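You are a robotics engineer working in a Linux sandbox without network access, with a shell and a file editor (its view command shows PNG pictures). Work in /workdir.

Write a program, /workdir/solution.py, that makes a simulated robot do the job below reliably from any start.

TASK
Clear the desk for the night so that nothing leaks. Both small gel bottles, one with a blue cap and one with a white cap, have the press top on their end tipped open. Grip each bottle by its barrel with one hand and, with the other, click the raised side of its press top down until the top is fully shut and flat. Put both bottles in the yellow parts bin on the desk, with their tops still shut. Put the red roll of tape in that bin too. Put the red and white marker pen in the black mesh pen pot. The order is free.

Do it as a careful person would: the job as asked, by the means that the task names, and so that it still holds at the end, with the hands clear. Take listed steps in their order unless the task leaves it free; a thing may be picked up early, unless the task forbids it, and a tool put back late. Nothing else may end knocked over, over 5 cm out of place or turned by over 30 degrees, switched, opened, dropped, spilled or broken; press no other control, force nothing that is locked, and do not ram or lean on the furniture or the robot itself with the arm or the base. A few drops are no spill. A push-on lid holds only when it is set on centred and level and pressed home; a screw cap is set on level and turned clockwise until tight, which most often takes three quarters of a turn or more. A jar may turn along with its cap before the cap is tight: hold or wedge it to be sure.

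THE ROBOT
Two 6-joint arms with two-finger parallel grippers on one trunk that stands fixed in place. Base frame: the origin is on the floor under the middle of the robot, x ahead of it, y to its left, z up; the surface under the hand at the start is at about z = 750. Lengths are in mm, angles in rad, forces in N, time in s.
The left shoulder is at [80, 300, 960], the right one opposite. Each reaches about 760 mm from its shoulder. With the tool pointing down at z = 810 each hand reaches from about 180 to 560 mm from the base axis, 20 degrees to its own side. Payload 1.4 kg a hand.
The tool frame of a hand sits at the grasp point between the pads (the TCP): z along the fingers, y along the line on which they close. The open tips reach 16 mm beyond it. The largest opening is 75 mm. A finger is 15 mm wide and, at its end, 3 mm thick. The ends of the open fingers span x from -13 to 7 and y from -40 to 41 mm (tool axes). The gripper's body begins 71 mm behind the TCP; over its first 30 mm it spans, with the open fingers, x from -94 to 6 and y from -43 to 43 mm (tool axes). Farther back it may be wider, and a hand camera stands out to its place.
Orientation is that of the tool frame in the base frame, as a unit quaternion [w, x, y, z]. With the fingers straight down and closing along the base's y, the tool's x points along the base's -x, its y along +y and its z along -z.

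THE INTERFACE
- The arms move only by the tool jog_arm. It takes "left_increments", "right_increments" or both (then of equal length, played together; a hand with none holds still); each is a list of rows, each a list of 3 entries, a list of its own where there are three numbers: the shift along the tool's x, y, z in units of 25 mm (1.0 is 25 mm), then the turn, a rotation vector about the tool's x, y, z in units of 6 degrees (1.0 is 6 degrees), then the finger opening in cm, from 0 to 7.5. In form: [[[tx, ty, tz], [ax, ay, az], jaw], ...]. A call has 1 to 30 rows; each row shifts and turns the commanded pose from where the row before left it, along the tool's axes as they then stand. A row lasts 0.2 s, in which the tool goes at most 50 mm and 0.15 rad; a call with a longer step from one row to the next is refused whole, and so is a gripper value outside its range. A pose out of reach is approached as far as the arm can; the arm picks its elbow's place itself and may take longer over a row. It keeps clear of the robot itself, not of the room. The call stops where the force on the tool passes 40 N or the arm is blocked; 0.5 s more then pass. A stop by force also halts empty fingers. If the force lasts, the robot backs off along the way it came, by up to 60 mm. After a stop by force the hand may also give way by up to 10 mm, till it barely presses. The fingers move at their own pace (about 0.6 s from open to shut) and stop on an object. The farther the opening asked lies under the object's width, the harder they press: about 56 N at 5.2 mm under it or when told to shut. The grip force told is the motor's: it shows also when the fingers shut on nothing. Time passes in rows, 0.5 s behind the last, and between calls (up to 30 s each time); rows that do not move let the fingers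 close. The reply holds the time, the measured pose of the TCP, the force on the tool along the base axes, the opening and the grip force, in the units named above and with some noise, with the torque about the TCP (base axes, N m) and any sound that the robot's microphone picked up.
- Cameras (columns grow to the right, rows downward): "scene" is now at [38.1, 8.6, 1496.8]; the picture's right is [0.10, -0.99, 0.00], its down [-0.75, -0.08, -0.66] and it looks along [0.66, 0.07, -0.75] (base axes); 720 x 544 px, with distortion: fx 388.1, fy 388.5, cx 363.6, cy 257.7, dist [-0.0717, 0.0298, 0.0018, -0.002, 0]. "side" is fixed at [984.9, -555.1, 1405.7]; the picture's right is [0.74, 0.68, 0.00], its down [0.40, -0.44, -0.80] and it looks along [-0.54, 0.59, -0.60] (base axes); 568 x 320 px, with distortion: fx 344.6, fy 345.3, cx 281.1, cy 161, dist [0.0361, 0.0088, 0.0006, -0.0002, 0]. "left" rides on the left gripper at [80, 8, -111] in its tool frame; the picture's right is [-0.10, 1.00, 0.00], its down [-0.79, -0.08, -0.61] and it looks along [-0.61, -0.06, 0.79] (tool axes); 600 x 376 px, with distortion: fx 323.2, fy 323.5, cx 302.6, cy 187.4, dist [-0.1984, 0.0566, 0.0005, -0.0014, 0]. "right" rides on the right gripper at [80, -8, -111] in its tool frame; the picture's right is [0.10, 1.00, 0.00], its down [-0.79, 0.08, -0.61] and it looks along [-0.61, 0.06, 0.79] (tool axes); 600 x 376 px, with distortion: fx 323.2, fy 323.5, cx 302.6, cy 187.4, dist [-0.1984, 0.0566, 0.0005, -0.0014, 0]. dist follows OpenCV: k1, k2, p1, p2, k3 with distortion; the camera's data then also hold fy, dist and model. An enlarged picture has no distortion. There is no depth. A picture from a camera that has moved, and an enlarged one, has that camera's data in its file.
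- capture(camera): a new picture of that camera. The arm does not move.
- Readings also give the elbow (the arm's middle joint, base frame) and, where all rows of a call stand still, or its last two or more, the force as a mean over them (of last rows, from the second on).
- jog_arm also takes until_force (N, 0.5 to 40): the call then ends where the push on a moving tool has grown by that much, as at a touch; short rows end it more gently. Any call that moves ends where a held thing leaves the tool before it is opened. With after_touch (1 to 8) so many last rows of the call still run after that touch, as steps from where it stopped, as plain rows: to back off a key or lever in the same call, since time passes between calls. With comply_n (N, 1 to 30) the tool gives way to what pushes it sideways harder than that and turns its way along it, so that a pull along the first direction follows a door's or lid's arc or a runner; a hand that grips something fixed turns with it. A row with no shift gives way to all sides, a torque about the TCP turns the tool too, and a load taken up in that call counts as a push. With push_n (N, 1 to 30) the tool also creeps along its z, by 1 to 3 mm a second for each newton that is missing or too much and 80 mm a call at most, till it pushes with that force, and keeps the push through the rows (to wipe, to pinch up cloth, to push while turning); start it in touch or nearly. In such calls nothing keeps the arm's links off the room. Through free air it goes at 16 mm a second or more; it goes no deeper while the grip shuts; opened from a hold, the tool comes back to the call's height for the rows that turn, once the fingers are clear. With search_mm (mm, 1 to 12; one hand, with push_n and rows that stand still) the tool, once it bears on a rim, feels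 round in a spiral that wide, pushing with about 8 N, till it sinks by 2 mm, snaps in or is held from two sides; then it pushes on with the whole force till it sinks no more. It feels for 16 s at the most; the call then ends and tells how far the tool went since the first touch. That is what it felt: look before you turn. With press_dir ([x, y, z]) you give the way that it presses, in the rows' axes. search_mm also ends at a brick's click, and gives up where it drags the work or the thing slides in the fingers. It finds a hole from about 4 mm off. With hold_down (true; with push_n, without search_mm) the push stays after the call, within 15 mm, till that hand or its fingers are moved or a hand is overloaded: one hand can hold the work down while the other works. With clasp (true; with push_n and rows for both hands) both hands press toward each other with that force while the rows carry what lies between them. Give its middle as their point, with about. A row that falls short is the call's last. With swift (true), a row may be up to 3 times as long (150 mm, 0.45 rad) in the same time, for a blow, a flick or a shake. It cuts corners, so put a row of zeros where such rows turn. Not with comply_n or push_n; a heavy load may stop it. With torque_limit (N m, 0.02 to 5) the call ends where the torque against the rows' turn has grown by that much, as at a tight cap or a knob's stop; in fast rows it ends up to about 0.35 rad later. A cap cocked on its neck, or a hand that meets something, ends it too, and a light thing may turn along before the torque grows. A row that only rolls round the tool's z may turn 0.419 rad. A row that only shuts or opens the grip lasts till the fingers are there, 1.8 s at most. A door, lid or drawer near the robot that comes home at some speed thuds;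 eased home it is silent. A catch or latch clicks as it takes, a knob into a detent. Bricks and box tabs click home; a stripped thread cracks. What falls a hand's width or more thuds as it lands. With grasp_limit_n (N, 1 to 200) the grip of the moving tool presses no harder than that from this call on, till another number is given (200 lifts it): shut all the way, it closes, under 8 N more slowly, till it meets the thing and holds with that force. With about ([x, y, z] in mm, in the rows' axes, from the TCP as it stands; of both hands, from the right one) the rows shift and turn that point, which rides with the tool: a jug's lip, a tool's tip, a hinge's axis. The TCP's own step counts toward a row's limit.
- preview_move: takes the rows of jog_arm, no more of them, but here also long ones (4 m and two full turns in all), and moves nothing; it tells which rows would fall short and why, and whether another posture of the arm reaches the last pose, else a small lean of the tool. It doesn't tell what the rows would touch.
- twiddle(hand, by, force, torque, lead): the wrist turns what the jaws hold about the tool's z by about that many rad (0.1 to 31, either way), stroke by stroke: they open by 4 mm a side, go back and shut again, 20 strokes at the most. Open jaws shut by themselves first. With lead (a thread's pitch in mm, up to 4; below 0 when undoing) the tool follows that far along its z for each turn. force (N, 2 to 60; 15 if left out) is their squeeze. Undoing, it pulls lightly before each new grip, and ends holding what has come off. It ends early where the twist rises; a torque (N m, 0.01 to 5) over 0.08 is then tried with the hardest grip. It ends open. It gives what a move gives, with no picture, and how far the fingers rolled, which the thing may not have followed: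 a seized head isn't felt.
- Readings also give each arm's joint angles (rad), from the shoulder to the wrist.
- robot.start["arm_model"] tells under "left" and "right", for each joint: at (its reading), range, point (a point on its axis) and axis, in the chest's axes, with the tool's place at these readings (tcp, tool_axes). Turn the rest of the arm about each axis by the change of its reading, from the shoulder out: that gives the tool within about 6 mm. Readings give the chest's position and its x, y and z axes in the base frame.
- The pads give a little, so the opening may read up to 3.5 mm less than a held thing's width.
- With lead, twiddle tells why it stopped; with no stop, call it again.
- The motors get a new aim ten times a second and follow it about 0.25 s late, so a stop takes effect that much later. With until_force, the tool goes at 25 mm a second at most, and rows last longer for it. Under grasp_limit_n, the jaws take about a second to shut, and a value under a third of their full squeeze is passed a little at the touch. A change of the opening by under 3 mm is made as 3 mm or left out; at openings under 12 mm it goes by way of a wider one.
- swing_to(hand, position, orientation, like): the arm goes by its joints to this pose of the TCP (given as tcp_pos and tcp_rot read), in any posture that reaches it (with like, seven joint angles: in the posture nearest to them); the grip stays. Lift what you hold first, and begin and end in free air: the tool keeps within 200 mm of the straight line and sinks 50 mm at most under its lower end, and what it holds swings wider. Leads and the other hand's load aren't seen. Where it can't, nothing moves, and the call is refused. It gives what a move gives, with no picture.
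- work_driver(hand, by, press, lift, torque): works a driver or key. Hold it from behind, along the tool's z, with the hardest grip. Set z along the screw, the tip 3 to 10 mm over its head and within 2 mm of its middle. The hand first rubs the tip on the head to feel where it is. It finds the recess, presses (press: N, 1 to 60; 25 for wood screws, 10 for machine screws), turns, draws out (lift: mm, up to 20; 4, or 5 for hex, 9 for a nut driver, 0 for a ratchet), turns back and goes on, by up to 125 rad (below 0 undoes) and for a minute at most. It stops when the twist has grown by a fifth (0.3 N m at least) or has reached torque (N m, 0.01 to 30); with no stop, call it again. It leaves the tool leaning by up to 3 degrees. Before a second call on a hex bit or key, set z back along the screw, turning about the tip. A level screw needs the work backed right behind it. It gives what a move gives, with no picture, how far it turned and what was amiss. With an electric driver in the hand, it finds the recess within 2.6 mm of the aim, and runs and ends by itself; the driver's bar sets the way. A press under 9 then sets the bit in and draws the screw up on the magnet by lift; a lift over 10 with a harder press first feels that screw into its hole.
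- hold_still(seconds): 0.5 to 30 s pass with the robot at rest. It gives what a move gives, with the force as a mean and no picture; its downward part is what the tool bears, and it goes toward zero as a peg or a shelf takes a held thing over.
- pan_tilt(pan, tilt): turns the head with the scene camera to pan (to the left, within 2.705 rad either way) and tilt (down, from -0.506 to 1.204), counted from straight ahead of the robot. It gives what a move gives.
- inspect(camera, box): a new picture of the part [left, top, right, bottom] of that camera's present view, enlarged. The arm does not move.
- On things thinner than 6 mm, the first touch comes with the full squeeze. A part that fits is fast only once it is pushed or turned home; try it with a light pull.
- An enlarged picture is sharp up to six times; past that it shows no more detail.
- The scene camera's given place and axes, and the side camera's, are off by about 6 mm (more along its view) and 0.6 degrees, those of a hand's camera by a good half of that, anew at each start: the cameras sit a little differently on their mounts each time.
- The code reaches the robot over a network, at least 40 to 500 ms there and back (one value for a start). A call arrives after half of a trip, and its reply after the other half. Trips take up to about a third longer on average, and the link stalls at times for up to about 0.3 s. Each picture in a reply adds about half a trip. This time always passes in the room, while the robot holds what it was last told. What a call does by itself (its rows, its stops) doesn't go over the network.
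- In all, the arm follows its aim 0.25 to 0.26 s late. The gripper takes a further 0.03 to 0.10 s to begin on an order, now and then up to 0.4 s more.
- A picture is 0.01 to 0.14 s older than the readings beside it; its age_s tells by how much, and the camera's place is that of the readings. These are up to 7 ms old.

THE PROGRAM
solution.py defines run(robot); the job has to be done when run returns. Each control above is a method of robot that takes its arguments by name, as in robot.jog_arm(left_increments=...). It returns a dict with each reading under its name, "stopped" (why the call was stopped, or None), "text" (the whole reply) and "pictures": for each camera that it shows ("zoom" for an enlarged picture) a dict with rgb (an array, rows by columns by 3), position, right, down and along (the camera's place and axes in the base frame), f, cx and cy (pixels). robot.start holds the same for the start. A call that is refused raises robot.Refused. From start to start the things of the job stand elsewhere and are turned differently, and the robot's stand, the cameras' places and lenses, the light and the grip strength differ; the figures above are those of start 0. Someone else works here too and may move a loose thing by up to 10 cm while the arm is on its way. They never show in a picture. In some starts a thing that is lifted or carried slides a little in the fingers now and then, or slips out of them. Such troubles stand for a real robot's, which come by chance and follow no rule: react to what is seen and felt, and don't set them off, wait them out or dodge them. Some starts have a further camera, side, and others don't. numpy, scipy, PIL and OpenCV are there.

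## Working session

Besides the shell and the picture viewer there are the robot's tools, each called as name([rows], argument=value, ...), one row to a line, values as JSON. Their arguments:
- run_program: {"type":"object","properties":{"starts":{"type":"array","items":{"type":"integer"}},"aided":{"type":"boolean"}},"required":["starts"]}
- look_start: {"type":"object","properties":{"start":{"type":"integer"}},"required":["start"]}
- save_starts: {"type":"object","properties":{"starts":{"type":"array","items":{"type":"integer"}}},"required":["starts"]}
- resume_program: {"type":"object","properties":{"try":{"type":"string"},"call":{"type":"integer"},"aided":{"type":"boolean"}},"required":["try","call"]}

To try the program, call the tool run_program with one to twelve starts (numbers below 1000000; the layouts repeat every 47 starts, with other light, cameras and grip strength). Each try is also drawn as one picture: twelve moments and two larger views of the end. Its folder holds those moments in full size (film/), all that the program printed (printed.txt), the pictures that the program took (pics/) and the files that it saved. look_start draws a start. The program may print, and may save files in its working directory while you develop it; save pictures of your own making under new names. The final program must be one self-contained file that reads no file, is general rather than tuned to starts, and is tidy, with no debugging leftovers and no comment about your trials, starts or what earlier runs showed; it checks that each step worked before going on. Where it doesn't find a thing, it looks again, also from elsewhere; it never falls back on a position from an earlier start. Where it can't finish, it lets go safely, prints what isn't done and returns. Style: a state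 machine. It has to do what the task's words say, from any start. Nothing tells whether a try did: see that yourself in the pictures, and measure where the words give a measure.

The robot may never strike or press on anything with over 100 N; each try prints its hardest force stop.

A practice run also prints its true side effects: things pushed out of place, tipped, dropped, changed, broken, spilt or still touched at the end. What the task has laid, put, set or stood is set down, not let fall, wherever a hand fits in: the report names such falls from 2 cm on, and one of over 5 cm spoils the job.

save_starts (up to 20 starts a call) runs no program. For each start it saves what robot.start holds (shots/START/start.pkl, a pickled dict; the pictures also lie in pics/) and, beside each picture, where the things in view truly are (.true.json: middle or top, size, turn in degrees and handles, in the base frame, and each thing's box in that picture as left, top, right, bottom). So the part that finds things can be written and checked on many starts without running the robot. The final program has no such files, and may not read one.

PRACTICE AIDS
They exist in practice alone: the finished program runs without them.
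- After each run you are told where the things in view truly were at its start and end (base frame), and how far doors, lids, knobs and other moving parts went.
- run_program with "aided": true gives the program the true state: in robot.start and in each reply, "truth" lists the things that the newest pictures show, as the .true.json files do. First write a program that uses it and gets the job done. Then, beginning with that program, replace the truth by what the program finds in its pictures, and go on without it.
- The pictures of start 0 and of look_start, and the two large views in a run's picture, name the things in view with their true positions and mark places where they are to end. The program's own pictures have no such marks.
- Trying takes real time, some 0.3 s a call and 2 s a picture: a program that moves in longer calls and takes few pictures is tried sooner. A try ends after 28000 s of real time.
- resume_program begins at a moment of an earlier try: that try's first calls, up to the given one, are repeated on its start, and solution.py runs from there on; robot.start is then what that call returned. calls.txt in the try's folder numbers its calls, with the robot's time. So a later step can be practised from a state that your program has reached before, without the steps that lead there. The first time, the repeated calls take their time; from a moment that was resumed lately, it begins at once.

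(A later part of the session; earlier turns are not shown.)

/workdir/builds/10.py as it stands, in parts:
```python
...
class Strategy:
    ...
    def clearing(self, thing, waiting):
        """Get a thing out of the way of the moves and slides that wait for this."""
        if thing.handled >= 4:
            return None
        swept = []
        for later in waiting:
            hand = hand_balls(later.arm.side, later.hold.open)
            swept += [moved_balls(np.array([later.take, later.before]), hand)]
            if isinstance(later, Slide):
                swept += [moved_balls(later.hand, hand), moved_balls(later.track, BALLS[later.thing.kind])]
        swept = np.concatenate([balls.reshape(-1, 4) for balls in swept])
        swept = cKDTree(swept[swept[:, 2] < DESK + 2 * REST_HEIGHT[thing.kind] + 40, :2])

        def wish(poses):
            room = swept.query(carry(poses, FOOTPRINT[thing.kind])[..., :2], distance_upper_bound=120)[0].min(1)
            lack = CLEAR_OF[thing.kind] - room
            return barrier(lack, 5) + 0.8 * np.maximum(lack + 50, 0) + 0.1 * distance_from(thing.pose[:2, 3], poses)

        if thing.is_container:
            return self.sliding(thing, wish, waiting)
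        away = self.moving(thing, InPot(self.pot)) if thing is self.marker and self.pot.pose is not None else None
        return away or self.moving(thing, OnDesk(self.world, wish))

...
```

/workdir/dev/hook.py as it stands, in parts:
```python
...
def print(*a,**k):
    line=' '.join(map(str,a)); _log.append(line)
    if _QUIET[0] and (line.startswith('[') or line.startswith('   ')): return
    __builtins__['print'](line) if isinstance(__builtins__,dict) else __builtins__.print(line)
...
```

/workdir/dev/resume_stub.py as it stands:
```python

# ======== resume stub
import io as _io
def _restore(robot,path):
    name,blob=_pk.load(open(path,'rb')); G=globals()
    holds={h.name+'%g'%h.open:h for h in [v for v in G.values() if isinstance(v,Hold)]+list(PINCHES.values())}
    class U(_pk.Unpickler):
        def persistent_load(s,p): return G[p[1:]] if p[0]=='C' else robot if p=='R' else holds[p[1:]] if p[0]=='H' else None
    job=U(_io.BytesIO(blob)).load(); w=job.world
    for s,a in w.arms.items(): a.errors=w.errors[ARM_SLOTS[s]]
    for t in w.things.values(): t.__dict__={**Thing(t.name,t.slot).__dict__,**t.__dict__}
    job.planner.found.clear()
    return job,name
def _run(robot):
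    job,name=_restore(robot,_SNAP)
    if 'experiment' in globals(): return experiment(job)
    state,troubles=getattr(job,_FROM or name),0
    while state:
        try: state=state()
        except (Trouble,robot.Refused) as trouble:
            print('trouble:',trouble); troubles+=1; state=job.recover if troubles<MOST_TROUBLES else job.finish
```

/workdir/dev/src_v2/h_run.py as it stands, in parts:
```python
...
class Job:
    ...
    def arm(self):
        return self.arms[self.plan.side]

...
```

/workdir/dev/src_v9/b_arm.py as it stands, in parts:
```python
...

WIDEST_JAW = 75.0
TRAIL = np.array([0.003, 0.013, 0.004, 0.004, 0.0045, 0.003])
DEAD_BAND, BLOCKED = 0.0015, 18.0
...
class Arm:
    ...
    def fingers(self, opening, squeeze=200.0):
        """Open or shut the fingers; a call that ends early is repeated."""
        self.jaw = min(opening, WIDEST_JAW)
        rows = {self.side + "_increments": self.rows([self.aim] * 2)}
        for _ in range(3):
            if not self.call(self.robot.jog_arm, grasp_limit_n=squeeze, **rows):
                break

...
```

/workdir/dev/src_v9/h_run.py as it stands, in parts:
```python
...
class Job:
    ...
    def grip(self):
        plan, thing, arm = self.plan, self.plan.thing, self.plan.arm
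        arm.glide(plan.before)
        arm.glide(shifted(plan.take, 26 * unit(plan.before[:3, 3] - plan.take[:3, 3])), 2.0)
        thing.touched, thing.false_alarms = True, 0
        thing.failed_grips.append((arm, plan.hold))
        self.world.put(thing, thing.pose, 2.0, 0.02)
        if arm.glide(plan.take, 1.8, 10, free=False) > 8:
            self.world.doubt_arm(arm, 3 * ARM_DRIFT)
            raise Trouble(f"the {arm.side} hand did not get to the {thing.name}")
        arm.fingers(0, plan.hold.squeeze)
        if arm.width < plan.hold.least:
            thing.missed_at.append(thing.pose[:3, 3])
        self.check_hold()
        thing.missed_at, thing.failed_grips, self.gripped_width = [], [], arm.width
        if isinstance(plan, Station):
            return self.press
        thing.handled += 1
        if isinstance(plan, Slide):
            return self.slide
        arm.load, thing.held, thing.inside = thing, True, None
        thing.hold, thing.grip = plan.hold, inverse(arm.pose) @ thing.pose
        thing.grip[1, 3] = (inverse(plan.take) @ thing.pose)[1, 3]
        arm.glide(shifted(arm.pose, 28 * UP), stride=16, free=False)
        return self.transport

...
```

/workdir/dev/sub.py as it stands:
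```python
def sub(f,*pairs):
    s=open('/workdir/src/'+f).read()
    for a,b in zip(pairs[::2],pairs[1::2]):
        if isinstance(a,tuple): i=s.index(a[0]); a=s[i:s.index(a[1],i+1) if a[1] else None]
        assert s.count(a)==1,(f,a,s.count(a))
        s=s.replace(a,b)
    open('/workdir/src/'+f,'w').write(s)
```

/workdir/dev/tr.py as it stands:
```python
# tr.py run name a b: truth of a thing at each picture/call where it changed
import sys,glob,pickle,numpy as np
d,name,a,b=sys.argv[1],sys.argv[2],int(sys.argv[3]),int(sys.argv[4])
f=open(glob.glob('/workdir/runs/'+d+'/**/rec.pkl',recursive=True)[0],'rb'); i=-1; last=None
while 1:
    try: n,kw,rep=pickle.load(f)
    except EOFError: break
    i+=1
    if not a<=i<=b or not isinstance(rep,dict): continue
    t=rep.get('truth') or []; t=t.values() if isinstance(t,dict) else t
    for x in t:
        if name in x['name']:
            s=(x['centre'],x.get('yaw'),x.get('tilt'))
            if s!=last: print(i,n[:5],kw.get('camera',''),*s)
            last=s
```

```bash
cd /workdir; export OMP_NUM_THREADS=1; python3 dev/tr.py 034_start6 white 180 385 | cut -c1-150; echo; python3 dev/tr.py 034_start6 bin 290 330 | cut -c1-150; ls runs/034_start6 runs/034_start6/*/ | head -30
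```

```text
180 swing  [646.0, 218.0, 888.0] None None
180 swing  [646.0, 218.0, 875.0] -33.0 0
181 swing  [647.0, 218.0, 865.0] None None
181 swing  [647.0, 218.0, 852.0] -33.0 0
182 swing  [648.0, 218.0, 858.0] None None
182 swing  [648.0, 218.0, 844.0] -33.0 0
183 swing  [649.0, 218.0, 854.0] None None
183 swing  [649.0, 218.0, 840.0] -33.0 0
184 swing  [649.0, 218.0, 854.0] None None
184 swing  [649.0, 218.0, 840.0] -33.0 0
185 jog_a  [650.0, 218.0, 854.0] None None
185 jog_a  [650.0, 218.0, 840.0] -33.0 0
186 swing  [650.0, 218.0, 854.0] None None
186 swing  [650.0, 218.0, 840.0] -33.0 0
187 swing  [650.0, 218.0, 854.0] None None
187 swing  [650.0, 218.0, 840.0] -33.0 0
188 swing  [650.0, 218.0, 854.0] None None
188 swing  [650.0, 218.0, 840.0] -33.0 0
189 swing  [650.0, 218.0, 854.0] None None
189 swing  [650.0, 218.0, 840.0] -33.0 0
190 swing  [650.0, 218.0, 854.0] None None
190 swing  [650.0, 218.0, 840.0] -33.0 0
191 captu left [650.0, 218.0, 854.0] None None
191 captu left [650.0, 218.0, 840.0] -33.0 0
192 jog_a  [650.0, 218.0, 854.0] None None
196 jog_a  [650.0, 218.0, 840.0] -33.0 0
197 swing  [650.0, 218.0, 854.0] None None
197 swing  [650.0, 218.0, 840.0] -33.0 0
198 captu left [650.0, 218.0, 854.0] None None
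198 captu left [650.0, 218.0, 840.0] -33.0 0
199 inspe scene [650.0, 218.0, 854.0] None None
199 inspe scene [650.0, 218.0, 840.0] -33.0 0
200 swing  [650.0, 218.0, 854.0] None None
200 swing  [650.0, 218.0, 840.0] -33.0 0
201 swing  [650.0, 218.0, 854.0] None None
201 swing  [650.0, 218.0, 840.0] -33.0 0
202 swing  [650.0, 218.0, 854.0] None None
202 swing  [650.0, 218.0, 840.0] -33.0 0
203 swing  [650.0, 218.0, 854.0] None None
203 swing  [650.0, 218.0, 840.0] -33.0 0
204 swing  [650.0, 218.0, 854.0] None None
204 swing  [650.0, 218.0, 840.0] -33.0 0
205 swing  [650.0, 218.0, 854.0] None None
205 swing  [650.0, 218.0, 840.0] -33.0 0
206 swing  [650.0, 218.0, 854.0] None None
206 swing  [650.0, 218.0, 840.0] -33.0 0
207 jog_a  [651.0, 220.0, 854.0] None None
207 jog_a  [651.0, 220.0, 840.0] -33.0 0
208 jog_a  [760.0, 325.0, 854.0] None None
208 jog_a  [760.0, 325.0, 840.0] -62.0 0
209 swing  [760.0, 326.0, 854.0] None None
209 swing  [760.0, 326.0, 840.0] -63.0 0
210 swing  [760.0, 326.0, 854.0] None None
210 swing  [760.0, 326.0, 840.0] -63.0 0
211 swing  [760.0, 326.0, 854.0] None None
211 swing  [760.0, 326.0, 840.0] -63.0 0
212 jog_a  [760.0, 326.0, 854.0] None None
212 jog_a  [760.0, 326.0, 840.0] -63.0 0
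213 swing  [760.0, 326.0, 854.0] None None
213 swing  [760.0, 326.0, 840.0] -63.0 0
214 swing  [760.0, 326.0, 854.0] None None
214 swing  [760.0, 326.0, 840.0] -63.0 0
215 swing  [760.0, 326.0, 854.0] None None
215 swing  [760.0, 326.0, 840.0] -63.0 0
216 jog_a  [760.0, 326.0, 854.0] None None
230 jog_a  [760.0, 326.0, 840.0] -63.0 0
231 jog_a  [760.0, 326.0, 854.0] None None
305 jog_a  [760.0, 326.0, 840.0] -63.0 0
305 jog_a  [1134.0, 150.0, 765.0] -37.0 49
306 swing  [760.0, 326.0, 854.0] None None
306 swing  [760.0, 326.0, 840.0] -63.0 0
306 swing  [1134.0, 150.0, 765.0] -37.0 49
307 captu left [760.0, 326.0, 854.0] None None
307 captu left [760.0, 326.0, 840.0] -63.0 0
307 captu left [1134.0, 150.0, 765.0] -37.0 49
308 inspe scene [760.0, 326.0, 854.0] None None
308 inspe scene [760.0, 326.0, 840.0] -63.0 0
308 inspe scene [1134.0, 150.0, 765.0] -37.0 49
309 swing  [760.0, 326.0, 854.0] None None
309 swing  [760.0, 326.0, 840.0] -63.0 0
309 swing  [1134.0, 150.0, 765.0] -37.0 49
310 swing  [760.0, 326.0, 854.0] None None
310 swing  [760.0, 326.0, 840.0] -63.0 0
310 swing  [1134.0, 150.0, 765.0] -37.0 49
311 swing  [760.0, 326.0, 854.0] None None
311 swing  [760.0, 326.0, 840.0] -63.0 0
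311 swing  [1134.0, 150.0, 765.0] -37.0 49
312 swing  [760.0, 326.0, 854.0] None None
312 swing  [760.0, 326.0, 840.0] -63.0 0
312 swing  [1134.0, 150.0, 765.0] -37.0 49
313 swing  [760.0, 326.0, 854.0] None None
313 swing  [760.0, 326.0, 840.0] -63.0 0
313 swing  [1134.0, 150.0, 765.0] -37.0 49
314 jog_a  [691.0, 286.0, 842.0] None None
314 jog_a  [698.0, 291.0, 831.0] -52.0 40
314 jog_a  [1134.0, 150.0, 765.0] -37.0 49
315 jog_a  [652.0, 222.0, 842.0] None None
315 jog_a  [661.0, 224.0, 831.0] -76.0 39
316 swing  [651.0, 222.0, 842.0] None None
316 swing  [660.0, 224.0, 831.0] -76.0 39
317 swing  [651.0, 222.0, 842.0] None None
317 swing  [659.0, 224.0, 831.0] -76.0 39
318 swing  [650.0, 222.0, 842.0] None None
318 swing  [659.0, 224.0, 831.0] -76.0 39
319 jog_a  [653.0, 224.0, 841.0] None None
319 jog_a  [661.0, 225.0, 830.0] -76.0 36
320 swing  [653.0, 224.0, 841.0] None None
320 swing  [661.0, 225.0, 830.0] -76.0 36
321 swing  [653.0, 224.0, 841.0] None None
321 swing  [661.0, 225.0, 830.0] -76.0 36
322 swing  [653.0, 224.0, 841.0] None None
322 swing  [661.0, 225.0, 830.0] -76.0 36
323 jog_a  [653.0, 224.0, 841.0] None None
326 jog_a  [661.0, 225.0, 830.0] -76.0 36
327 swing  [653.0, 224.0, 841.0] None None
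327 swing  [661.0, 225.0, 830.0] -76.0 36
328 captu left [653.0, 224.0, 841.0] None None
328 captu left [661.0, 225.0, 830.0] -76.0 36
329 inspe scene [653.0, 224.0, 841.0] None None
329 inspe scene [661.0, 225.0, 830.0] -76.0 36
330 swing  [653.0, 224.0, 841.0] None None
330 swing  [661.0, 225.0, 830.0] -76.0 36
331 swing  [653.0, 224.0, 841.0] None None
331 swing  [661.0, 225.0, 830.0] -76.0 36
332 swing  [653.0, 224.0, 841.0] None None
332 swing  [661.0, 225.0, 830.0] -76.0 36
333 swing  [653.0, 224.0, 841.0] None None
333 swing  [661.0, 225.0, 830.0] -76.0 36
334 swing  [653.0, 224.0, 841.0] None None
334 swing  [661.0, 225.0, 830.0] -76.0 36
335 swing  [653.0, 224.0, 841.0] None None
335 swing  [661.0, 225.0, 830.0] -76.0 36
336 swing  [653.0, 224.0, 841.0] None None
336 swing  [661.0, 225.0, 830.0] -76.0 36
337 swing  [653.0, 224.0, 841.0] None None
337 swing  [661.0, 225.0, 830.0] -76.0 36
338 swing  [653.0, 224.0, 841.0] None None
338 swing  [661.0, 225.0, 830.0] -76.0 36
339 jog_a  [652.0, 224.0, 841.0] None None
339 jog_a  [660.0, 225.0, 830.0] -76.0 36
340 jog_a  [597.0, 192.0, 840.0] None None
340 jog_a  [605.0, 195.0, 829.0] -60.0 37
341 swing  [596.0, 192.0, 840.0] None None
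341 swing  [604.0, 196.0, 829.0] -60.0 37
342 swing  [596.0, 192.0, 840.0] None None
342 swing  [604.0, 196.0, 829.0] -60.0 37
343 swing  [596.0, 192.0, 840.0] None None
343 swing  [604.0, 196.0, 829.0] -60.0 37
344 jog_a  [596.0, 192.0, 840.0] None None
344 jog_a  [603.0, 196.0, 829.0] -60.0 37
345 swing  [596.0, 192.0, 840.0] None None
345 swing  [603.0, 196.0, 829.0] -60.0 37
346 swing  [596.0, 192.0, 840.0] None None
346 swing  [603.0, 196.0, 829.0] -60.0 37
347 swing  [596.0, 192.0, 840.0] None None
347 swing  [603.0, 196.0, 829.0] -60.0 37
348 jog_a  [596.0, 192.0, 840.0] None None
351 jog_a  [603.0, 196.0, 829.0] -60.0 37
352 swing  [596.0, 192.0, 840.0] None None
352 swing  [603.0, 196.0, 829.0] -60.0 37
353 captu left [596.0, 192.0, 840.0] None None
353 captu left [603.0, 196.0, 829.0] -60.0 37
354 swing  [596.0, 192.0, 840.0] None None
354 swing  [603.0, 196.0, 829.0] -60.0 37
355 swing  [596.0, 192.0, 840.0] None None
355 swing  [603.0, 196.0, 829.0] -60.0 37
356 swing  [596.0, 192.0, 840.0] None None
356 swing  [603.0, 196.0, 829.0] -60.0 37
357 swing  [596.0, 192.0, 840.0] None None
357 swing  [603.0, 196.0, 829.0] -60.0 37
358 swing  [596.0, 192.0, 840.0] None None
358 swing  [603.0, 196.0, 829.0] -60.0 37
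359 jog_a  [596.0, 192.0, 840.0] None None
359 jog_a  [603.0, 196.0, 829.0] -60.0 37
360 swing  [596.0, 192.0, 840.0] None None
360 swing  [603.0, 196.0, 829.0] -60.0 37
361 swing  [596.0, 192.0, 840.0] None None
361 swing  [603.0, 196.0, 829.0] -60.0 37
362 jog_a  [596.0, 192.0, 840.0] None None
362 jog_a  [603.0, 196.0, 829.0] -60.0 37
362 jog_a  [1134.0, 150.0, 765.0] -37.0 49
363 swing  [596.0, 192.0, 840.0] None None
363 swing  [603.0, 196.0, 829.0] -60.0 37
363 swing  [1134.0, 150.0, 765.0] -37.0 49
364 captu left [596.0, 192.0, 840.0] None None
364 captu left [603.0, 196.0, 829.0] -60.0 37
364 captu left [1134.0, 150.0, 765.0] -37.0 49
365 inspe scene [596.0, 192.0, 840.0] None None
365 inspe scene [603.0, 196.0, 829.0] -60.0 37
365 inspe scene [1134.0, 150.0, 765.0] -37.0 49
366 swing  [596.0, 192.0, 840.0] None None
366 swing  [603.0, 196.0, 829.0] -60.0 37
366 swing  [1134.0, 150.0, 765.0] -37.0 49
367 swing  [596.0, 192.0, 840.0] None None
367 swing  [603.0, 196.0, 829.0] -60.0 37
367 swing  [1134.0, 150.0, 765.0] -37.0 49
368 swing  [596.0, 192.0, 840.0] None None
368 swing  [603.0, 196.0, 829.0] -60.0 37
368 swing  [1134.0, 150.0, 765.0] -37.0 49
369 swing  [596.0, 192.0, 840.0] None None
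369 swing  [603.0, 196.0, 829.0] -60.0 37
369 swing  [1134.0, 150.0, 765.0] -37.0 49
370 swing  [587.0, 203.0, 826.0] None None
370 swing  [597.0, 206.0, 817.0] -73.0 50
370 swing  [1134.0, 150.0, 765.0] -37.0 49
371 swing  [587.0, 200.0, 803.0] None None
371 swing  [598.0, 206.0, 797.0] -64.0 67
371 swing  [1134.0, 150.0, 765.0] -37.0 49
372 swing  [588.0, 197.0, 766.0] None None
372 swing  [600.0, 204.0, 766.0] -60.0 90
372 swing  [1134.0, 150.0, 765.0] -37.0 49
373 swing  [588.0, 197.0, 766.0] None None
373 swing  [600.0, 204.0, 766.0] -60.0 90
373 swing  [1134.0, 150.0, 765.0] -37.0 49
374 jog_a  [588.0, 197.0, 766.0] None None
374 jog_a  [600.0, 204.0, 766.0] -60.0 90
374 jog_a  [1134.0, 150.0, 765.0] -37.0 49
375 swing  [588.0, 197.0, 766.0] None None
375 swing  [600.0, 204.0, 766.0] -60.0 90
375 swing  [1134.0, 150.0, 765.0] -37.0 49
376 swing  [588.0, 197.0, 766.0] None None
376 swing  [600.0, 204.0, 766.0] -60.0 90
376 swing  [1134.0, 150.0, 765.0] -37.0 49
377 swing  [588.0, 197.0, 766.0] None None
377 swing  [600.0, 204.0, 766.0] -60.0 90
377 swing  [1134.0, 150.0, 765.0] -37.0 49
378 swing  [588.0, 197.0, 766.0] None None
378 swing  [600.0, 204.0, 766.0] -60.0 90
378 swing  [1134.0, 150.0, 765.0] -37.0 49
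379 swing  [588.0, 197.0, 766.0] None None
379 swing  [600.0, 204.0, 766.0] -60.0 90
379 swing  [1134.0, 150.0, 765.0] -37.0 49
380 captu left [588.0, 197.0, 766.0] None None
380 captu left [600.0, 204.0, 766.0] -60.0 90
380 captu left [1134.0, 150.0, 765.0] -37.0 49
381 jog_a  [588.0, 197.0, 766.0] None None
385 jog_a  [600.0, 204.0, 766.0] -60.0 90

290 swing  [812.0, 265.0, 812.0] -145.0 0
314 jog_a  [800.0, 269.0, 818.0] -134.0 5
315 jog_a  [744.0, 163.0, 817.0] -158.0 4
316 swing  [743.0, 163.0, 817.0] -158.0 4
318 swing  [743.0, 163.0, 817.0] -158.0 3
319 jog_a  [744.0, 163.0, 812.0] -158.0 0
runs/034_start6:
calls.txt
film
film.png
log.txt
pics
printed.txt
rec.pkl
solution.py

runs/034_start6/film/:
00_0s.png
01_31s.png
02_83s.png
03_106s.png
04_136s.png
05_183s.png
06_240s.png
07_296s.png
08_378s.png
09_476s.png
10_631s.png
11_753s.png

runs/034_start6/pics/:
000_left.json
000_left.png
000_right.json
000_right.png
000_scene.json
```

```bash
cd /workdir
cat > solution.py <<'E'
def run(robot):
    def show(tag, r):
        t = r.get("truth") or []
        t = t.values() if isinstance(t, dict) else t
        print(tag, r["left_grip_width"], r["left_gripper_force"], r["clock"], [(x["name"][:12], x["centre"], x.get("yaw"), x.get("tilt")) for x in t if "bin" in x["name"] or ("white" in x["name"] and x.get("yaw") is not None and x["centre"][0] < 900)])
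    for squeeze in (6, 12, 20, 32, 50):
        r = robot.jog_arm(left_increments=[[[0, 0, 0], [0, 0, 0], 0]] * 2, grasp_limit_n=squeeze)
        show(squeeze, r)
E
cat mk.sh; cat mkr.sh
```

```text
#!/bin/bash
# mk.sh [final]: build solution.py (with dev hook unless 'final'); keep a copy in builds/
cd /workdir; mkdir -p builds
if [ "$1" = final ]; then cat src/*.py > solution.py; else cat src/*.py dev/hook.py > solution.py; fi
n=$(ls builds | wc -l); cp solution.py builds/$n.py; python3 -m py_compile solution.py && echo built builds/$n.py
#!/bin/bash
# mkr.sh snap [experiment.py|-] [state]: build a solution.py that goes on from a snapshot
cd /workdir; cat src/*.py dev/hook.py dev/resume_stub.py > solution.py
echo "_SNAP='/workdir/dev/snaps/$1.pkl'; _FROM='$3'" >> solution.py
[ -n "$2" ] && [ "$2" != - ] && cat $2 >> solution.py
python3 -m py_compile solution.py && echo ok
```

resume_program(try="034_start6", call=313, aided=true)

```text
start 6: the program ran to its end; ended at 508 s after 5 calls; force stops 0; side effects: parts bin is still touched; picture: runs/035_start6/film.png
truly, at the start (base frame, mm): hand gel bottle middle [706.0, -83.0, 794.0], turned -97.0 degrees; blue press top middle [706.0, -83.0, 850.0], turned to 20.0 degrees (shut 0.0, open 20.0); parts bin middle [812.0, 266.0, 812.0], turned -163.0 degrees; nearly empty gel bottle middle [538.0, 155.0, 794.0], turned -129.0 degrees; white press top middle [538.0, 155.0, 850.0], turned to 20.0 degrees (shut 0.0, open 20.0); insulating tape middle [473.0, 209.0, 759.0], turned 97.0 degrees; marker pen middle [579.0, 47.0, 759.0], turned -71.0 degrees; pen pot middle [607.0, 349.0, 799.0], turned 35.0 degrees; rechargeable battery middle [395.0, 365.0, 778.0], turned 140.0 degrees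; rechargeable battery middle [420.0, 390.0, 778.0], turned 29.0 degrees; rechargeable battery middle [369.0, 390.0, 778.0], turned 103.0 degrees; rechargeable battery middle [395.0, 416.0, 778.0], turned -8.0 degrees; battery rack middle [382.0, 403.0, 761.0], turned -45.0 degrees; rechargeable battery middle [344.0, 416.0, 778.0], turned 66.0 degrees; rechargeable battery middle [369.0, 441.0, 778.0], turned -45.0 degrees; test button middle [477.0, 456.0, 786.0], slid to -0.0 (shut 0.0, open 2.0)
truly, at the end (base frame, mm): hand gel bottle middle [437.0, 162.0, 794.0], turned -83.0 degrees; blue press top middle [437.0, 162.0, 850.0], turned to 0.0 degrees (shut 0.0, open 20.0); parts bin middle [799.0, 271.0, 818.0], turned -134.0 degrees; nearly empty gel bottle middle [742.0, 325.0, 804.0], turned -52.0 degrees; insulating tape middle [794.0, 314.0, 771.0], turned 152.0 degrees; marker pen middle [579.0, 47.0, 759.0], turned -71.0 degrees; pen pot middle [607.0, 349.0, 799.0], turned 35.0 degrees; white gel bottle cap middle [740.0, 323.0, 845.0], turned -52.0 degrees; small usb plug middle [962.0, 67.0, 753.0], turned -13.0 degrees; large steel washer middle [724.0, 441.0, 752.0], turned -45.0 degrees; gel bottle cap middle [437.0, 162.0, 836.0], turned -83.0 degrees; audio lead middle [1060.0, -5.0, 759.0]; white video plug middle [1134.0, 150.0, 765.0], turned -37.0 degrees; adapter lead middle [1087.0, -2.0, 769.0]; battery tester lid middle [514.0, 492.0, 806.0], turned to -0.0 degrees (shut 0.0, open 125.0); test button middle [477.0, 456.0, 786.0], slid to -0.0 (shut 0.0, open 2.0)
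truly, parts that move: blue press top turns from 0 (shut) to 20 (open) degrees: 20 at the start, -0 to 20 on the way, 0 at the end; white press top turns from 0 (shut) to 20 (open) degrees: 20 at the start, -0 to 20 on the way, 0 at the end; test button slides from 0 (shut) to 2 (open) mm: -0 at the start, -0 to -0 on the way, -0 at the end; battery tester lid turns from 0 (shut) to 125 (open) degrees: -0 at the start, -0 to -0 on the way, -0 at the end
6 6.1 6.7 503.8 [('parts bin', [799.0, 270.0, 818.0], -135.0, 5), ('white gel bo', [742.0, 323.0, 845.0], -53.0, 3)]
12 6.0 11.6 505.3 [('parts bin', [799.0, 272.0, 818.0], -134.0, 4), ('white gel bo', [740.0, 323.0, 845.0], -53.0, 4)]
20 5.8 20.1 506.3 [('parts bin', [799.0, 272.0, 818.0], -134.0, 4), ('white gel bo', [740.0, 323.0, 845.0], -53.0, 4)]
32 5.7 29.6 507.3 [('parts bin', [799.0, 272.0, 818.0], -134.0, 4), ('white gel bo', [740.0, 323.0, 845.0], -53.0, 4)]
50 5.4 51.1 508.3 [('parts bin', [799.0, 271.0, 818.0], -134.0, 4), ('white gel bo', [740.0, 323.0, 845.0], -52.0, 4)]
```

```bash
cd /workdir; export OMP_NUM_THREADS=1
python3 - <<'E'
exec(open('/workdir/dev/sub.py').read())
sub('h_run.py', """        arm.fingers(0, plan.hold.squeeze)
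""", """        if thing.is_container:
            arm.fingers(0, SLOW_SQUEEZE)
        arm.fingers(0, plan.hold.squeeze)
""")
sub('b_arm.py', "WIDEST_JAW = 75.0\n", "WIDEST_JAW, SLOW_SQUEEZE = 75.0, 6.0\n")
E
./mk.sh final; python3 dev/names.py solution.py; awk 'length>120 {print FILENAME": "FNR": "length}' src/*.py
```

```text
built builds/11.py
undefined: set()
unknown attributes: {'jog_arm', 'start', 'capture', 'inspect', 'stop', 'Refused', 'swing_to', 'pan_tilt', '_replace'}
unused: ['BOTTLE_HALF_HEIGHT', 'jacobian', 'run']
long lines: [638, 652, 670, 700, 734, 736, 1077, 1104, 1117, 1173, 1471, 1488, 1805, 1947]
src/d_vision.py: 131: 125
src/d_vision.py: 145: 124
src/d_vision.py: 163: 122
src/d_vision.py: 193: 123
src/d_vision.py: 227: 126
src/d_vision.py: 229: 128
src/e_world.py: 272: 121
src/e_world.py: 299: 123
src/e_world.py: 312: 123
src/e_world.py: 368: 123
src/f_plan.py: 280: 122
src/f_plan.py: 297: 129
src/g_job.py: 129: 121
src/g_job.py: 271: 122
```

```bash
cd /workdir; cat src/e_world.py
```

```text
# -------------------------------------------------------------- world model

ARM_SLOTS = {"left": slice(0, 15), "right": slice(15, 30)}
SCENE_SLOT = slice(30, 36)
ERRORS = SCENE_SLOT.stop
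ARM_DOUBT = np.array([0.014, 0.016, 0.022, 0.04, 0.04, 0.055, 1.5, 1.5, 2.0])
ARM_DRIFT = np.array([0.0007, 0.001, 0.0015, 0.002, 0.002, 0.003, 0.3, 0.3, 0.4])
MOUNT_DOUBT = np.array([2.5, 2.5, 4.0, 0.008, 0.006, 0.006])
MODEL_DOUBT = {"bottle": 0.6, "tape": 0.6, "marker": 0.7, "pot": 1.2, "bin": 2.0}
WIDTH = {"bottle": 23.0, "tape": 62.0, "marker": 60.0, "pot": 80.0, "bin": 160.0}
SWEEP_STEP = {"bottle": 3.0, "tape": 4.0, "marker": 4.0, "pot": 3.5, "bin": 8.0}
EDGE_ROOM = {"bottle": 12.0, "tape": 20.0, "marker": 35.0, "pot": 25.0, "bin": 40.0}
SURPRISE = 25.0
CLEARLY = 0.6
MOST_PRESSES = 4
YAWS = np.radians(np.arange(0, 360, 10))
DESK_SAMPLES = block(np.arange(380, 760, 12), np.arange(-60, 330, 12), [DESK])
WORK_AREA = np.array([650.0, 0.0, DESK]), 490.0


def resting(kind, yaw, place, lying=False, ground=DESK):
    """Pose(s) at rest; a bottle that has fallen over is taken to lie on its front."""
    height = ground + np.where(lying, LYING_HEIGHT, REST_HEIGHT[kind])
    return frame(place * np.array([1, 1, 0]) + np.multiply.outer(height, UP),
                 spin("z", yaw) @ spin("x", np.multiply(lying, np.pi / 2)))


def is_lying(kind, pose):
    return bool(kind == "bottle" and pose[2, 2] < 0.7)


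class Thing:
    """One of the things that the task names."""

    def __init__(self, name, slot):
        self.name, self.kind, self.slot = name, name.split()[-1], slot
        self.pose = self.home = self.inside = self.hold = self.grip = None
        self.held = self.seen = self.missed = self.doubted = self.touched = self.shut = False
        self.votes = np.zeros(len(YAWS))
        self.missed_at, self.failed_grips, self.failed_at, self.read_from, self.stops = [], [], [], [], []
        self.handled = self.readings = self.searches = self.false_alarms = 0

    @property
    def lying(self):
        return is_lying(self.kind, self.pose)

    @property
    def is_container(self):
        return self.kind in MOUTHS

    @property
    def to_press(self):
        """Whether it is a bottle whose top is open and has not yet resisted too often."""
        return self.kind == "bottle" and not self.shut and len(self.failed_at) < MOST_PRESSES

    @property
    def is_flat(self):
        return self.kind in ("tape", "marker") or self.lying

    @property
    def is_round(self):
        """Whether its outline stays the same when it is turned on the desk."""
        return self.kind not in ("marker", "bin") and not self.lying

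    def parts_at(self, pose):
        """The parts by whose outlines it is known; for a lying bottle the cap is not enough."""
        return OUTLINES[self.name] + WHOLE_BOTTLE * is_lying(self.kind, pose)

    def postures(self):
        """The ways in which it may rest; a bottle that was found before may have fallen over since."""
        postures = [resting(self.kind, YAWS if self.kind in ("marker", "bin") else np.zeros(1), 0)]
        if self.kind == "bottle" and self.home is not None:
            postures.append(resting(self.kind, YAWS, 0, True))
        return np.concatenate(postures)

    def misses(self, pose):
        """How often a hand has found nothing at about this pose."""
        return sum(np.linalg.norm(pose[:3, 3] - place) < 20 for place in self.missed_at)

    def vote(self, votes):
        """Add evidence on how a bottle is turned, and turn its pose to where most of it points."""
        self.votes = self.votes + votes
        best = self.votes.argmax()
        self.votes = np.roll(self.votes, -best)
        self.pose = self.pose @ frame(rotation=spin("z", YAWS[best]))

    def certainty(self, apart=1.0):
        """By how much a bottle's turn leads all turns that differ from it by over that angle."""
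        return self.votes[0] - self.votes[np.abs(wrap(YAWS)) > apart].max()


class World:
    """Where the things are and how far off the arms' and cameras' readings are, in one Kalman filter."""

    def __init__(self, robot):
        self.errors = np.zeros(ERRORS)
        self.arms = {side: Arm(robot, side, self.errors[slot]) for side, slot in ARM_SLOTS.items()}
        self.arms["left"].other, self.arms["right"].other = self.arms["right"], self.arms["left"]
        self.things = {name: Thing(name, slice(ERRORS + 3 * i, ERRORS + 3 * i + 3)) for i, name in enumerate(OUTLINES)}
        doubt = [ARM_DOUBT, MOUNT_DOUBT] * 2 + [2 * MOUNT_DOUBT, np.ones(3 * len(OUTLINES))]
        self.covariance = np.diag(np.concatenate(doubt) ** 2)
        self.clutter = np.full(MAP_CELLS, ROOMY + 60)
        self.inland = np.zeros(MAP_CELLS)
        self.wood_tints = defaultdict(lambda: np.tile(WOOD_TINT, (15, 1)))
        self.rng = np.random.default_rng(0)

    def standing(self):
        return [thing for thing in self.things.values() if thing.pose is not None and not thing.held]

    def on_desk(self):
        return [thing for thing in self.standing() if not thing.inside]

    def put(self, thing, pose, doubt, turn_doubt):
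        """Give a thing a new pose, taking along what lies in it, and trust it by so much less."""
        for other in self.things.values():
            if other.inside is thing and other.pose is not None and thing.pose is not None:
                self.put(other, pose @ inverse(thing.pose) @ other.pose, doubt, turn_doubt)
        thing.pose = pose
        self.covariance[thing.slot, thing.slot] += np.diag([doubt, doubt, turn_doubt]) ** 2

    def set_down(self, thing, pose, container):
        """Note that a thing was let go at this pose."""
        thing.held, thing.inside = False, container
        if not (container and container.kind == "pot"):
            ground = CONTAINER_FLOOR if container else DESK
            pose = resting(thing.kind, yaw_of(pose), pose[:3, 3], is_lying(thing.kind, pose), ground)
        self.put(thing, pose, 8.0 if container else 3.0, 0.05)

    @staticmethod
    def lose(thing):
        thing.pose = thing.inside = None
        thing.held, thing.searches = False, 0

    def doubt_arm(self, arm, doubt):
        slot = ARM_SLOTS[arm.side]
        self.covariance[slot, slot][:9, :9] += np.diag(doubt ** 2)

    def forget(self, arm):
        """Give up what is known of an arm's errors, and trust the places of the things less."""
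        slot = ARM_SLOTS[arm.side]
        self.errors[slot] = self.covariance[slot] = self.covariance[:, slot] = 0
        self.covariance[slot, slot] = np.diag(np.r_[ARM_DOUBT, MOUNT_DOUBT] ** 2)
        for thing in self.standing():
            self.put(thing, thing.pose, 4.0, 0.02)

    def agreement(self):
        """How many more things on the desk the last view has shown than missed."""
        return sum(int(thing.seen) - int(thing.missed) for thing in self.on_desk())

    # ---- the desk

    def settle(self, view):
        """Note where the things belong, and what is clutter round them.

        The desk surely spans the ground between the things and the start of the hand that is nearest to them.
        """
        if not self.standing():
            return
        for thing in self.standing():
            thing.home = thing.pose
        feet = np.vstack([moved_balls(thing.pose, BALLS[thing.kind]) for thing in self.standing()])
        starts = [tool_pose(arm.side, arm.first_read) for arm in self.arms.values()]
        start = min(starts, key=lambda pose: distance_from(feet.mean(0), pose))
        feet = np.vstack([feet[:, :3], start[:3, 3] + discs((80, 0))])
        spanned = np.zeros(MAP_CELLS, np.uint8)
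        cv2.fillConvexPoly(spanned, cv2.convexHull(np.stack(map_cells(feet)[::-1], 1).astype(np.int32)), 1)
        self.inland = map_distance(spanned) - map_distance(1 - spanned)
        rest = view.without([carry(thing.pose, 1.15 * corners_of(thing.kind)) for thing in self.standing()])
        pixels = view.project(map_points())
        odd = (rest.shows(pixels) & (view.sample(view.colours["wood"], pixels) < 0.3)).astype(np.uint8)
        self.clutter = map_distance(1 - cv2.morphologyEx(odd, cv2.MORPH_OPEN, np.ones((3, 3))))

    def off_desk(self, kind, poses):
        return barrier(EDGE_ROOM[kind] - self.inland[map_cells(poses[..., :3, 3])], 5)

    # ---- cameras

    def camera_pose(self, view, errors):
        if view.camera == "scene":
            return view.read @ nudged(np.eye(4), errors[SCENE_SLOT])
        arm, errors = self.arms[view.camera], errors[ARM_SLOTS[view.camera]]
        true, read = tool_pose(arm.side, np.array([view.joints + errors[:6], view.joints]))
        return shifted(true, arm.base_shift(errors)) @ inverse(read) @ view.read @ nudged(np.eye(4), errors[9:])

    def prepare(self, view):
        """Place the view's camera as well as is known, and find how it depends on the errors."""
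        view.pose = self.camera_pose(view, self.errors)
        view.slopes = np.zeros((6, len(self.covariance)))
        for i in range(ERRORS)[ARM_SLOTS.get(view.camera, SCENE_SLOT)]:
            nearby = self.camera_pose(view, self.errors + 1e-5 * np.eye(ERRORS)[i])
            view.slopes[:, i] = twist_between(view.pose, nearby) / 1e-5

    def view(self, picture, camera):
        """Make a view of a new picture, with the robot and its loads masked."""
        view = View(picture, camera, self.arms[camera].read if camera in self.arms else None)
        self.prepare(view)
        for side, arm in self.arms.items():
            grow = 2.0 if side == camera else 9.0
            for sign in (1, -1):
                for profile in zip(FINGER_PROFILE, FINGER_PROFILE[1:]):
                    view.cover(carry(arm.pose, finger(sign, arm.width, profile, grow)))
            view.cover(carry(arm.pose, block((4, -94), (-70, 70), (-48, -100))))
            if side != camera:
                for *centre, radius in arm.balls(arm.q, arm.width):
                    view.cover(centre + discs((radius + grow, 0), count=10) @ view.pose[:3, :3].T)
            if arm.load:
                view.cover(carry(arm.pose @ arm.load.grip, corners_of(arm.load.kind)))
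        self.wood_tints[camera] = np.vstack([self.wood_tints[camera], view.wood_tints(DESK_SAMPLES)])
        view.sort_colours(np.median(self.wood_tints[camera], 0))
        return view

    def hand_view(self, arm):
        """The lens of a hand's camera at the place where the hand is now."""
        view = copy.copy(arm.lens)
        view.joints, view.read = arm.read, tool_pose(arm.side, arm.read) @ arm.mount
        view.pose = self.camera_pose(view, self.errors)
        return view

    def apparent(self, view, point, slot=None):
        """How the pose at which something at a point shows depends on the filter's state."""
        shift, turn = view.slopes[:3], view.slopes[3:]
        slopes = -np.vstack([shift + np.cross(turn.T, point - view.pose[:3, 3]).T, turn])
        if slot:
            slopes[[0, 1, 5], slot] = np.eye(3)
        return slopes

    def hidden(self, thing, points, ways):
        """Whether other things stand in the way, looking from each of a thing's points."""
        rays = points[:, None] + ways[:, None] * np.arange(6, 400, 5)[:, None]
        balls = np.c_[rays.reshape(-1, 3), np.zeros(rays[..., 0].size)]
        hidden = np.zeros(len(points), bool)
        for other in self.standing():
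            if other is not thing:
                hidden |= distance_to(PRISMS[other.kind], other.pose, balls).reshape(len(points), -1).min(1) < 2
        return hidden

    def in_sight(self, view, thing):
        """A test of which of a thing's points are hidden neither by the robot nor by other things."""
        return lambda points, pixels: (view.shows(pixels) & (view.depth(points) > 40)
                                       & ~self.hidden(thing, points, unit(view.pose[:3, 3] - points)))

    # ---- measuring

    def align(self, view):
        """Search for the change of the filter's state that lays all outlines together onto a view."""
        values, vectors = np.linalg.eigh(self.covariance)
        spread, outlines, drifts = vectors * np.sqrt(np.maximum(values, 0)), [], []
        for thing in self.standing():
            spots, normals, colours = outline(view, thing.parts_at(thing.pose), thing.pose, 20)
            points, step = carry(thing.pose, spots), SWEEP_STEP[thing.kind]
            keep = ((np.abs(view.project(points) / view.size - 0.5) < 0.6).all(1) & (view.depth(points) > 50)
                    & ~self.hidden(thing, points, unit(view.pose[:3, 3] - points)))
            if keep.mean() > 0.25:
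                twists = (self.apparent(view, thing.pose[:3, 3], thing.slot) @ spread).T[:, None]
                moves = twists[..., :3] + np.cross(twists[..., 3:], points[keep] - thing.pose[:3, 3])
                outlines.append((points[keep], moves, step * normals[keep] @ view.pose[:3, :2].T, colours[keep]))
                drift = view.project(points[keep] + moves / 100) - view.project(points[keep])
                drifts.append(100 * drift.reshape(len(spread), -1) / view.scale(points[0]) / step / keep.sum() ** 0.5)
        if max((np.linalg.norm(drift) for drift in drifts), default=0) < 0.8:
            return np.zeros(len(spread))
        ways = np.linalg.svd(np.hstack(drifts), full_matrices=False)[0][:, :8]

        def cost(x):
            amounts = 1.4 * ndtri(x)
            total = 0.015 * (amounts ** 2).sum(1)
            for points, moves, across, colours in outlines:
                tried = points + np.tensordot(amounts @ ways.T, moves, 1)
                total -= sum(outline_score(view, tried, band * across, colours) for band in (0.8, 2.5)) / 2
            return total
        return spread @ ways @ (1.4 * ndtri(search(cost, [(0.001, 0.999)] * ways.shape[1], self.rng, 3000, 11, 8)[0][0]))

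    def measure(self, view, thing, expected, start, covariance):
        """Fit a thing's outline; the fit also gets its slopes and the doubt in the model."""
        slopes = self.apparent(view, expected[:3, 3], thing.slot)
        ray = expected[:3, 3] - view.pose[:3, 3]
        doubt = np.diag(np.repeat([MODEL_DOUBT[thing.kind], 0.025], 3) ** 2)
        doubt[:3, :3] += (0.015 + 2.5 / WIDTH[thing.kind] / view.scale(expected[:3, 3])) ** 2 * np.outer(ray, ray)
        leeway = slopes @ covariance @ slopes.T + 2 * doubt
        fit = Fit(view, thing.parts_at(expected), expected, start, leeway, self.in_sight(view, thing),
                  SWEEP_STEP[thing.kind] + 2)
        if fit.quality > 0:
            if thing.kind != "bin":
                axis = expected[:3, 0 if thing.kind == "marker" else 2]
                doubt[3:, 3:] += 100 * np.outer(axis, axis)
            fit.slopes, fit.noise = slopes, fit.noise + doubt
        return fit

    def measure_fingers(self, view):
        """Fit the outline of a hand's own fingertips, which tells how its camera is mounted."""
        arm = self.arms[view.camera]
        pose = arm.pose_at(view.joints + arm.offsets)
        slopes = self.apparent(view, pose[:3, 3])
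        slopes[:, ARM_SLOTS[arm.side]][:, :9] = 0
        doubt = np.diag(np.repeat([0.6, 0.03], 3) ** 2)
        bare = copy.copy(view)
        bare.open = np.ones_like(view.open)
        parts = [(finger(sign, arm.width, ends), "dark") for sign in (1, -1) for ends in zip(FINGER_ENDS, FINGER_ENDS[1:])]
        fit = Fit(bare, parts, pose, pose, slopes @ self.covariance @ slopes.T + doubt / 4,
                  lambda points, pixels: carry(inverse(pose), points)[:, 2] > FINGER_ENDS[-1][0] + 4, 6.0)
        if fit.quality > 0:
            fit.slopes, fit.noise = slopes, fit.noise + doubt
        return fit

    def weigh(self, fits):
        """The correction that the fits ask for and the covariance after it, leaving out those that disagree."""
        fits = dict(fits)
        while fits:
            slopes = np.vstack([fit.slopes for fit in fits.values()])
            twists = np.concatenate([fit.twist for fit in fits.values()])
            weight = np.linalg.inv(slopes @ self.covariance @ slopes.T + block_diag(*[fit.noise for fit in fits.values()]))
            pull = weight @ twists
            blocks = [slice(i, i + 6) for i in range(0, len(pull), 6)]
            surprise = [pull[i] @ np.linalg.solve(weight[i, i], pull[i]) for i in blocks]
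            if max(surprise) < SURPRISE:
                spread = self.covariance @ slopes.T
                return fits, spread @ pull, self.covariance - spread @ weight @ spread.T
            del fits[list(fits)[int(np.argmax(surprise))]]
        return fits, np.zeros(len(self.covariance)), self.covariance

    def correct(self, view, correction, covariance):
        self.errors += correction[:ERRORS]
        self.covariance = (covariance + covariance.T) / 2
        for thing in self.standing():
            x, y, yaw = correction[thing.slot]
            thing.pose = nudged(thing.pose, np.array([x, y, 0, 0, 0, 0 if thing.is_round else yaw]))
        self.prepare(view)

    def observe(self, view, fingers=False):
        """Update all that a view shows; each thing is marked as seen, missed or neither."""
        if view.camera in self.arms:
            self.doubt_arm(self.arms[view.camera], ARM_DRIFT)
        self.prepare(view)
        own = {"fingers": self.measure_fingers(view)} if fingers else {}
        correction, fits, used = self.align(view), {}, {}
        for _ in range(2):
            for thing in self.standing():
                if thing not in used:
                    start = nudged(thing.pose, self.apparent(view, thing.pose[:3, 3], thing.slot) @ correction)
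                    fits[thing] = self.measure(view, thing, thing.pose, start, self.covariance)
            used, correction, covariance = self.weigh({key: fit for key, fit in {**own, **fits}.items() if fit.matches})
        self.correct(view, correction, covariance)
        for thing in self.things.values():
            thing.seen = thing in used
            thing.missed = thing in fits and not thing.seen and fits[thing].telling
            if thing.seen and thing.kind == "bottle" and not thing.lying:
                thing.vote(self.read_labels(view, thing, thing.pose))
        return fits, used

    def read_labels(self, view, bottle, pose):
        return label_votes(view, pose @ frame(rotation=spin("z", YAWS)), self.in_sight(view, bottle))

    def find(self, view, thing, centre, radius):
        """Search a view for a thing whose place is in doubt; tells whether it is there."""
        covariance = self.covariance.copy()
        covariance[thing.slot, thing.slot] += np.diag([8.0, 8.0, 0.2]) ** 2
        best, best_merit = None, 0.0
        self.prepare(view)
        view = view.without([carry(other.pose, points) for other in self.standing() for points, _ in
                             other.parts_at(other.pose) if other is not thing and not other.is_container])
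        for score, pose in sweep(view, thing.parts_at, thing.postures(), centre, radius, SWEEP_STEP[thing.kind])[:6]:
            if thing.misses(pose) > 1 and thing.searches < 2 and not thing.is_container:
                continue
            fit = self.measure(view, thing, pose, pose, covariance)
            labels = self.read_labels(view, thing, fit.pose).max() if thing.kind == "bottle" else 0.0
            merit = score + fit.quality + 2 * labels
            if fit.quality + max(labels, 0) / 2 > CLEARLY and fit.quality > 0.3 and fit.share > 0.5 and merit > best_merit:
                best, best_merit = (pose, fit), merit
        if best is None:
            return False
        self.put(thing, best[0], 30.0, 0.3)
        self.correct(view, *self.weigh({thing: best[1]})[1:])
        thing.votes, thing.readings = np.zeros(len(YAWS)), 0
        container = self.things["bin"]
        if not thing.is_container and container.pose is not None and (
                np.abs((inverse(container.pose) @ thing.pose)[:2, 3]) < MOUTHS["bin"].max(0)[:2]).all():
            self.set_down(thing, thing.pose, container)
        return True

    @staticmethod
    def glimpse(view, thing, container):
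        """Whether a patch of the thing's colour shows in the mouth of a container."""
        outside = view.without([carry(container.pose, MOUTHS[container.kind])])
        pixels = ((view.open - outside.open) * view.colours[OUTLINES[thing.name][0][1]] > 0.6).sum()
        return pixels > 80 * view.scale(container.pose[:3, 3]) ** 2
```

```bash
cd /workdir; for n in 131 145 163 193 227 229; do sed -n "$((n-1)),$((n+1))p" src/d_vision.py; echo --; done; grep -n "BOTTLE_HALF_HEIGHT" src/*.py dev/*.py | cut -c1-160; grep -n -A12 "^def jacobian" src/a_kin.py; head -24 src/a_kin.py
```

```text
def finger(sign, jaw, profile, grow=0.0):
    return np.vstack([block((6.5 + grow, edge - grow), sign * np.array([jaw / 2 - grow, jaw / 2 + thick + grow]), [z + grow])
                      for z, edge, thick in profile])
--
    "pot": [(discs((40, -49), (40, -43)), "mesh"), (discs((40, 45), (40, 49)), "mesh")],
    "bin": [(bin_wall(((66 * s, 69 * s), (-114, 114)), ((70 * s, 73 * s), (-117, 117), [62.5])), "yellow") for s in (1, -1)]
    + [(bin_wall(((-69, 69), (111, 114)), ((-73, 73), (114, 117), [62.5])), "yellow"),
--
        edges = np.diff(pixels[order], axis=0)
        hulls.append((points[order], pixels[order], unit(edges[:, ::-1] * [1, -1]), np.linalg.norm(edges, axis=1) + 1e-9))
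    spacing = max(sum(hull[3].sum() for hull in hulls) / (most * len(parts) ** 0.5), 2.0)
--
    spots = pixels[:, None] + normals[:, None] * around[..., None]
    change = sum(np.diff(view.sample(channel, spots), axis=1) ** 2 for channel in view.channels) ** 2 * [0.5, 1, 1, 1, 0.5]
    offset = best - reach + change @ np.arange(-2, 3) / (change.sum(1) + 1e-12)
--
                error = ((edges - pixels) * normals).sum(1)
                slope = ((view.project(points[:, None] + 0.1 * np.eye(3)) - pixels[:, None]) * normals[:, None]).sum(-1) / 0.1
                slope = np.c_[slope, np.cross(points - self.pose[:3, 3], slope)]
--
                slope = np.c_[slope, np.cross(points - self.pose[:3, 3], slope)]
                weight = trust / (1 + (error / max(reach / 3, 0.6 * scale)) ** 2) * 25 / len(spots) / max(0.7, 0.3 * scale) ** 2
                information, pull = (slope.T * weight) @ slope, (slope.T * weight) @ (error + slope @ twist)
--
src/c_shapes.py:4:BOTTLE_HALF_HEIGHT, CAP_TOP, CAP_RADIUS = 44.5, 57.0, 11.5
165:def jacobian(side, q):
166-    here = tool_pose(side, q)
167-    return np.stack([twist_between(here, there) for there in tool_pose(side, q + 1e-5 * np.eye(6))], 1) / 1e-5
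168-
169-
170-def joint_room(q):
171-    """How far the joints are inside their working range (negative: outside)."""
172-    return np.minimum(q - JOINT_RANGE[:, 0], JOINT_RANGE[:, 1] - q).min(-1)
173-
import copy
import math
from collections import defaultdict, namedtuple
from contextlib import contextmanager, suppress
from itertools import combinations, takewhile

import cv2
import numpy as np
from scipy.linalg import block_diag
from scipy.ndimage import map_coordinates
from scipy.spatial import cKDTree
from scipy.spatial.distance import cdist
from scipy.spatial.transform import Rotation
from scipy.special import ndtri

DESK = 750.0
UP = np.array([0.0, 0.0, 1.0])


class Trouble(Exception):
    """A step did not work out; the state machine decides what to do next."""


# ---------------------------------------------------------------- geometry
```

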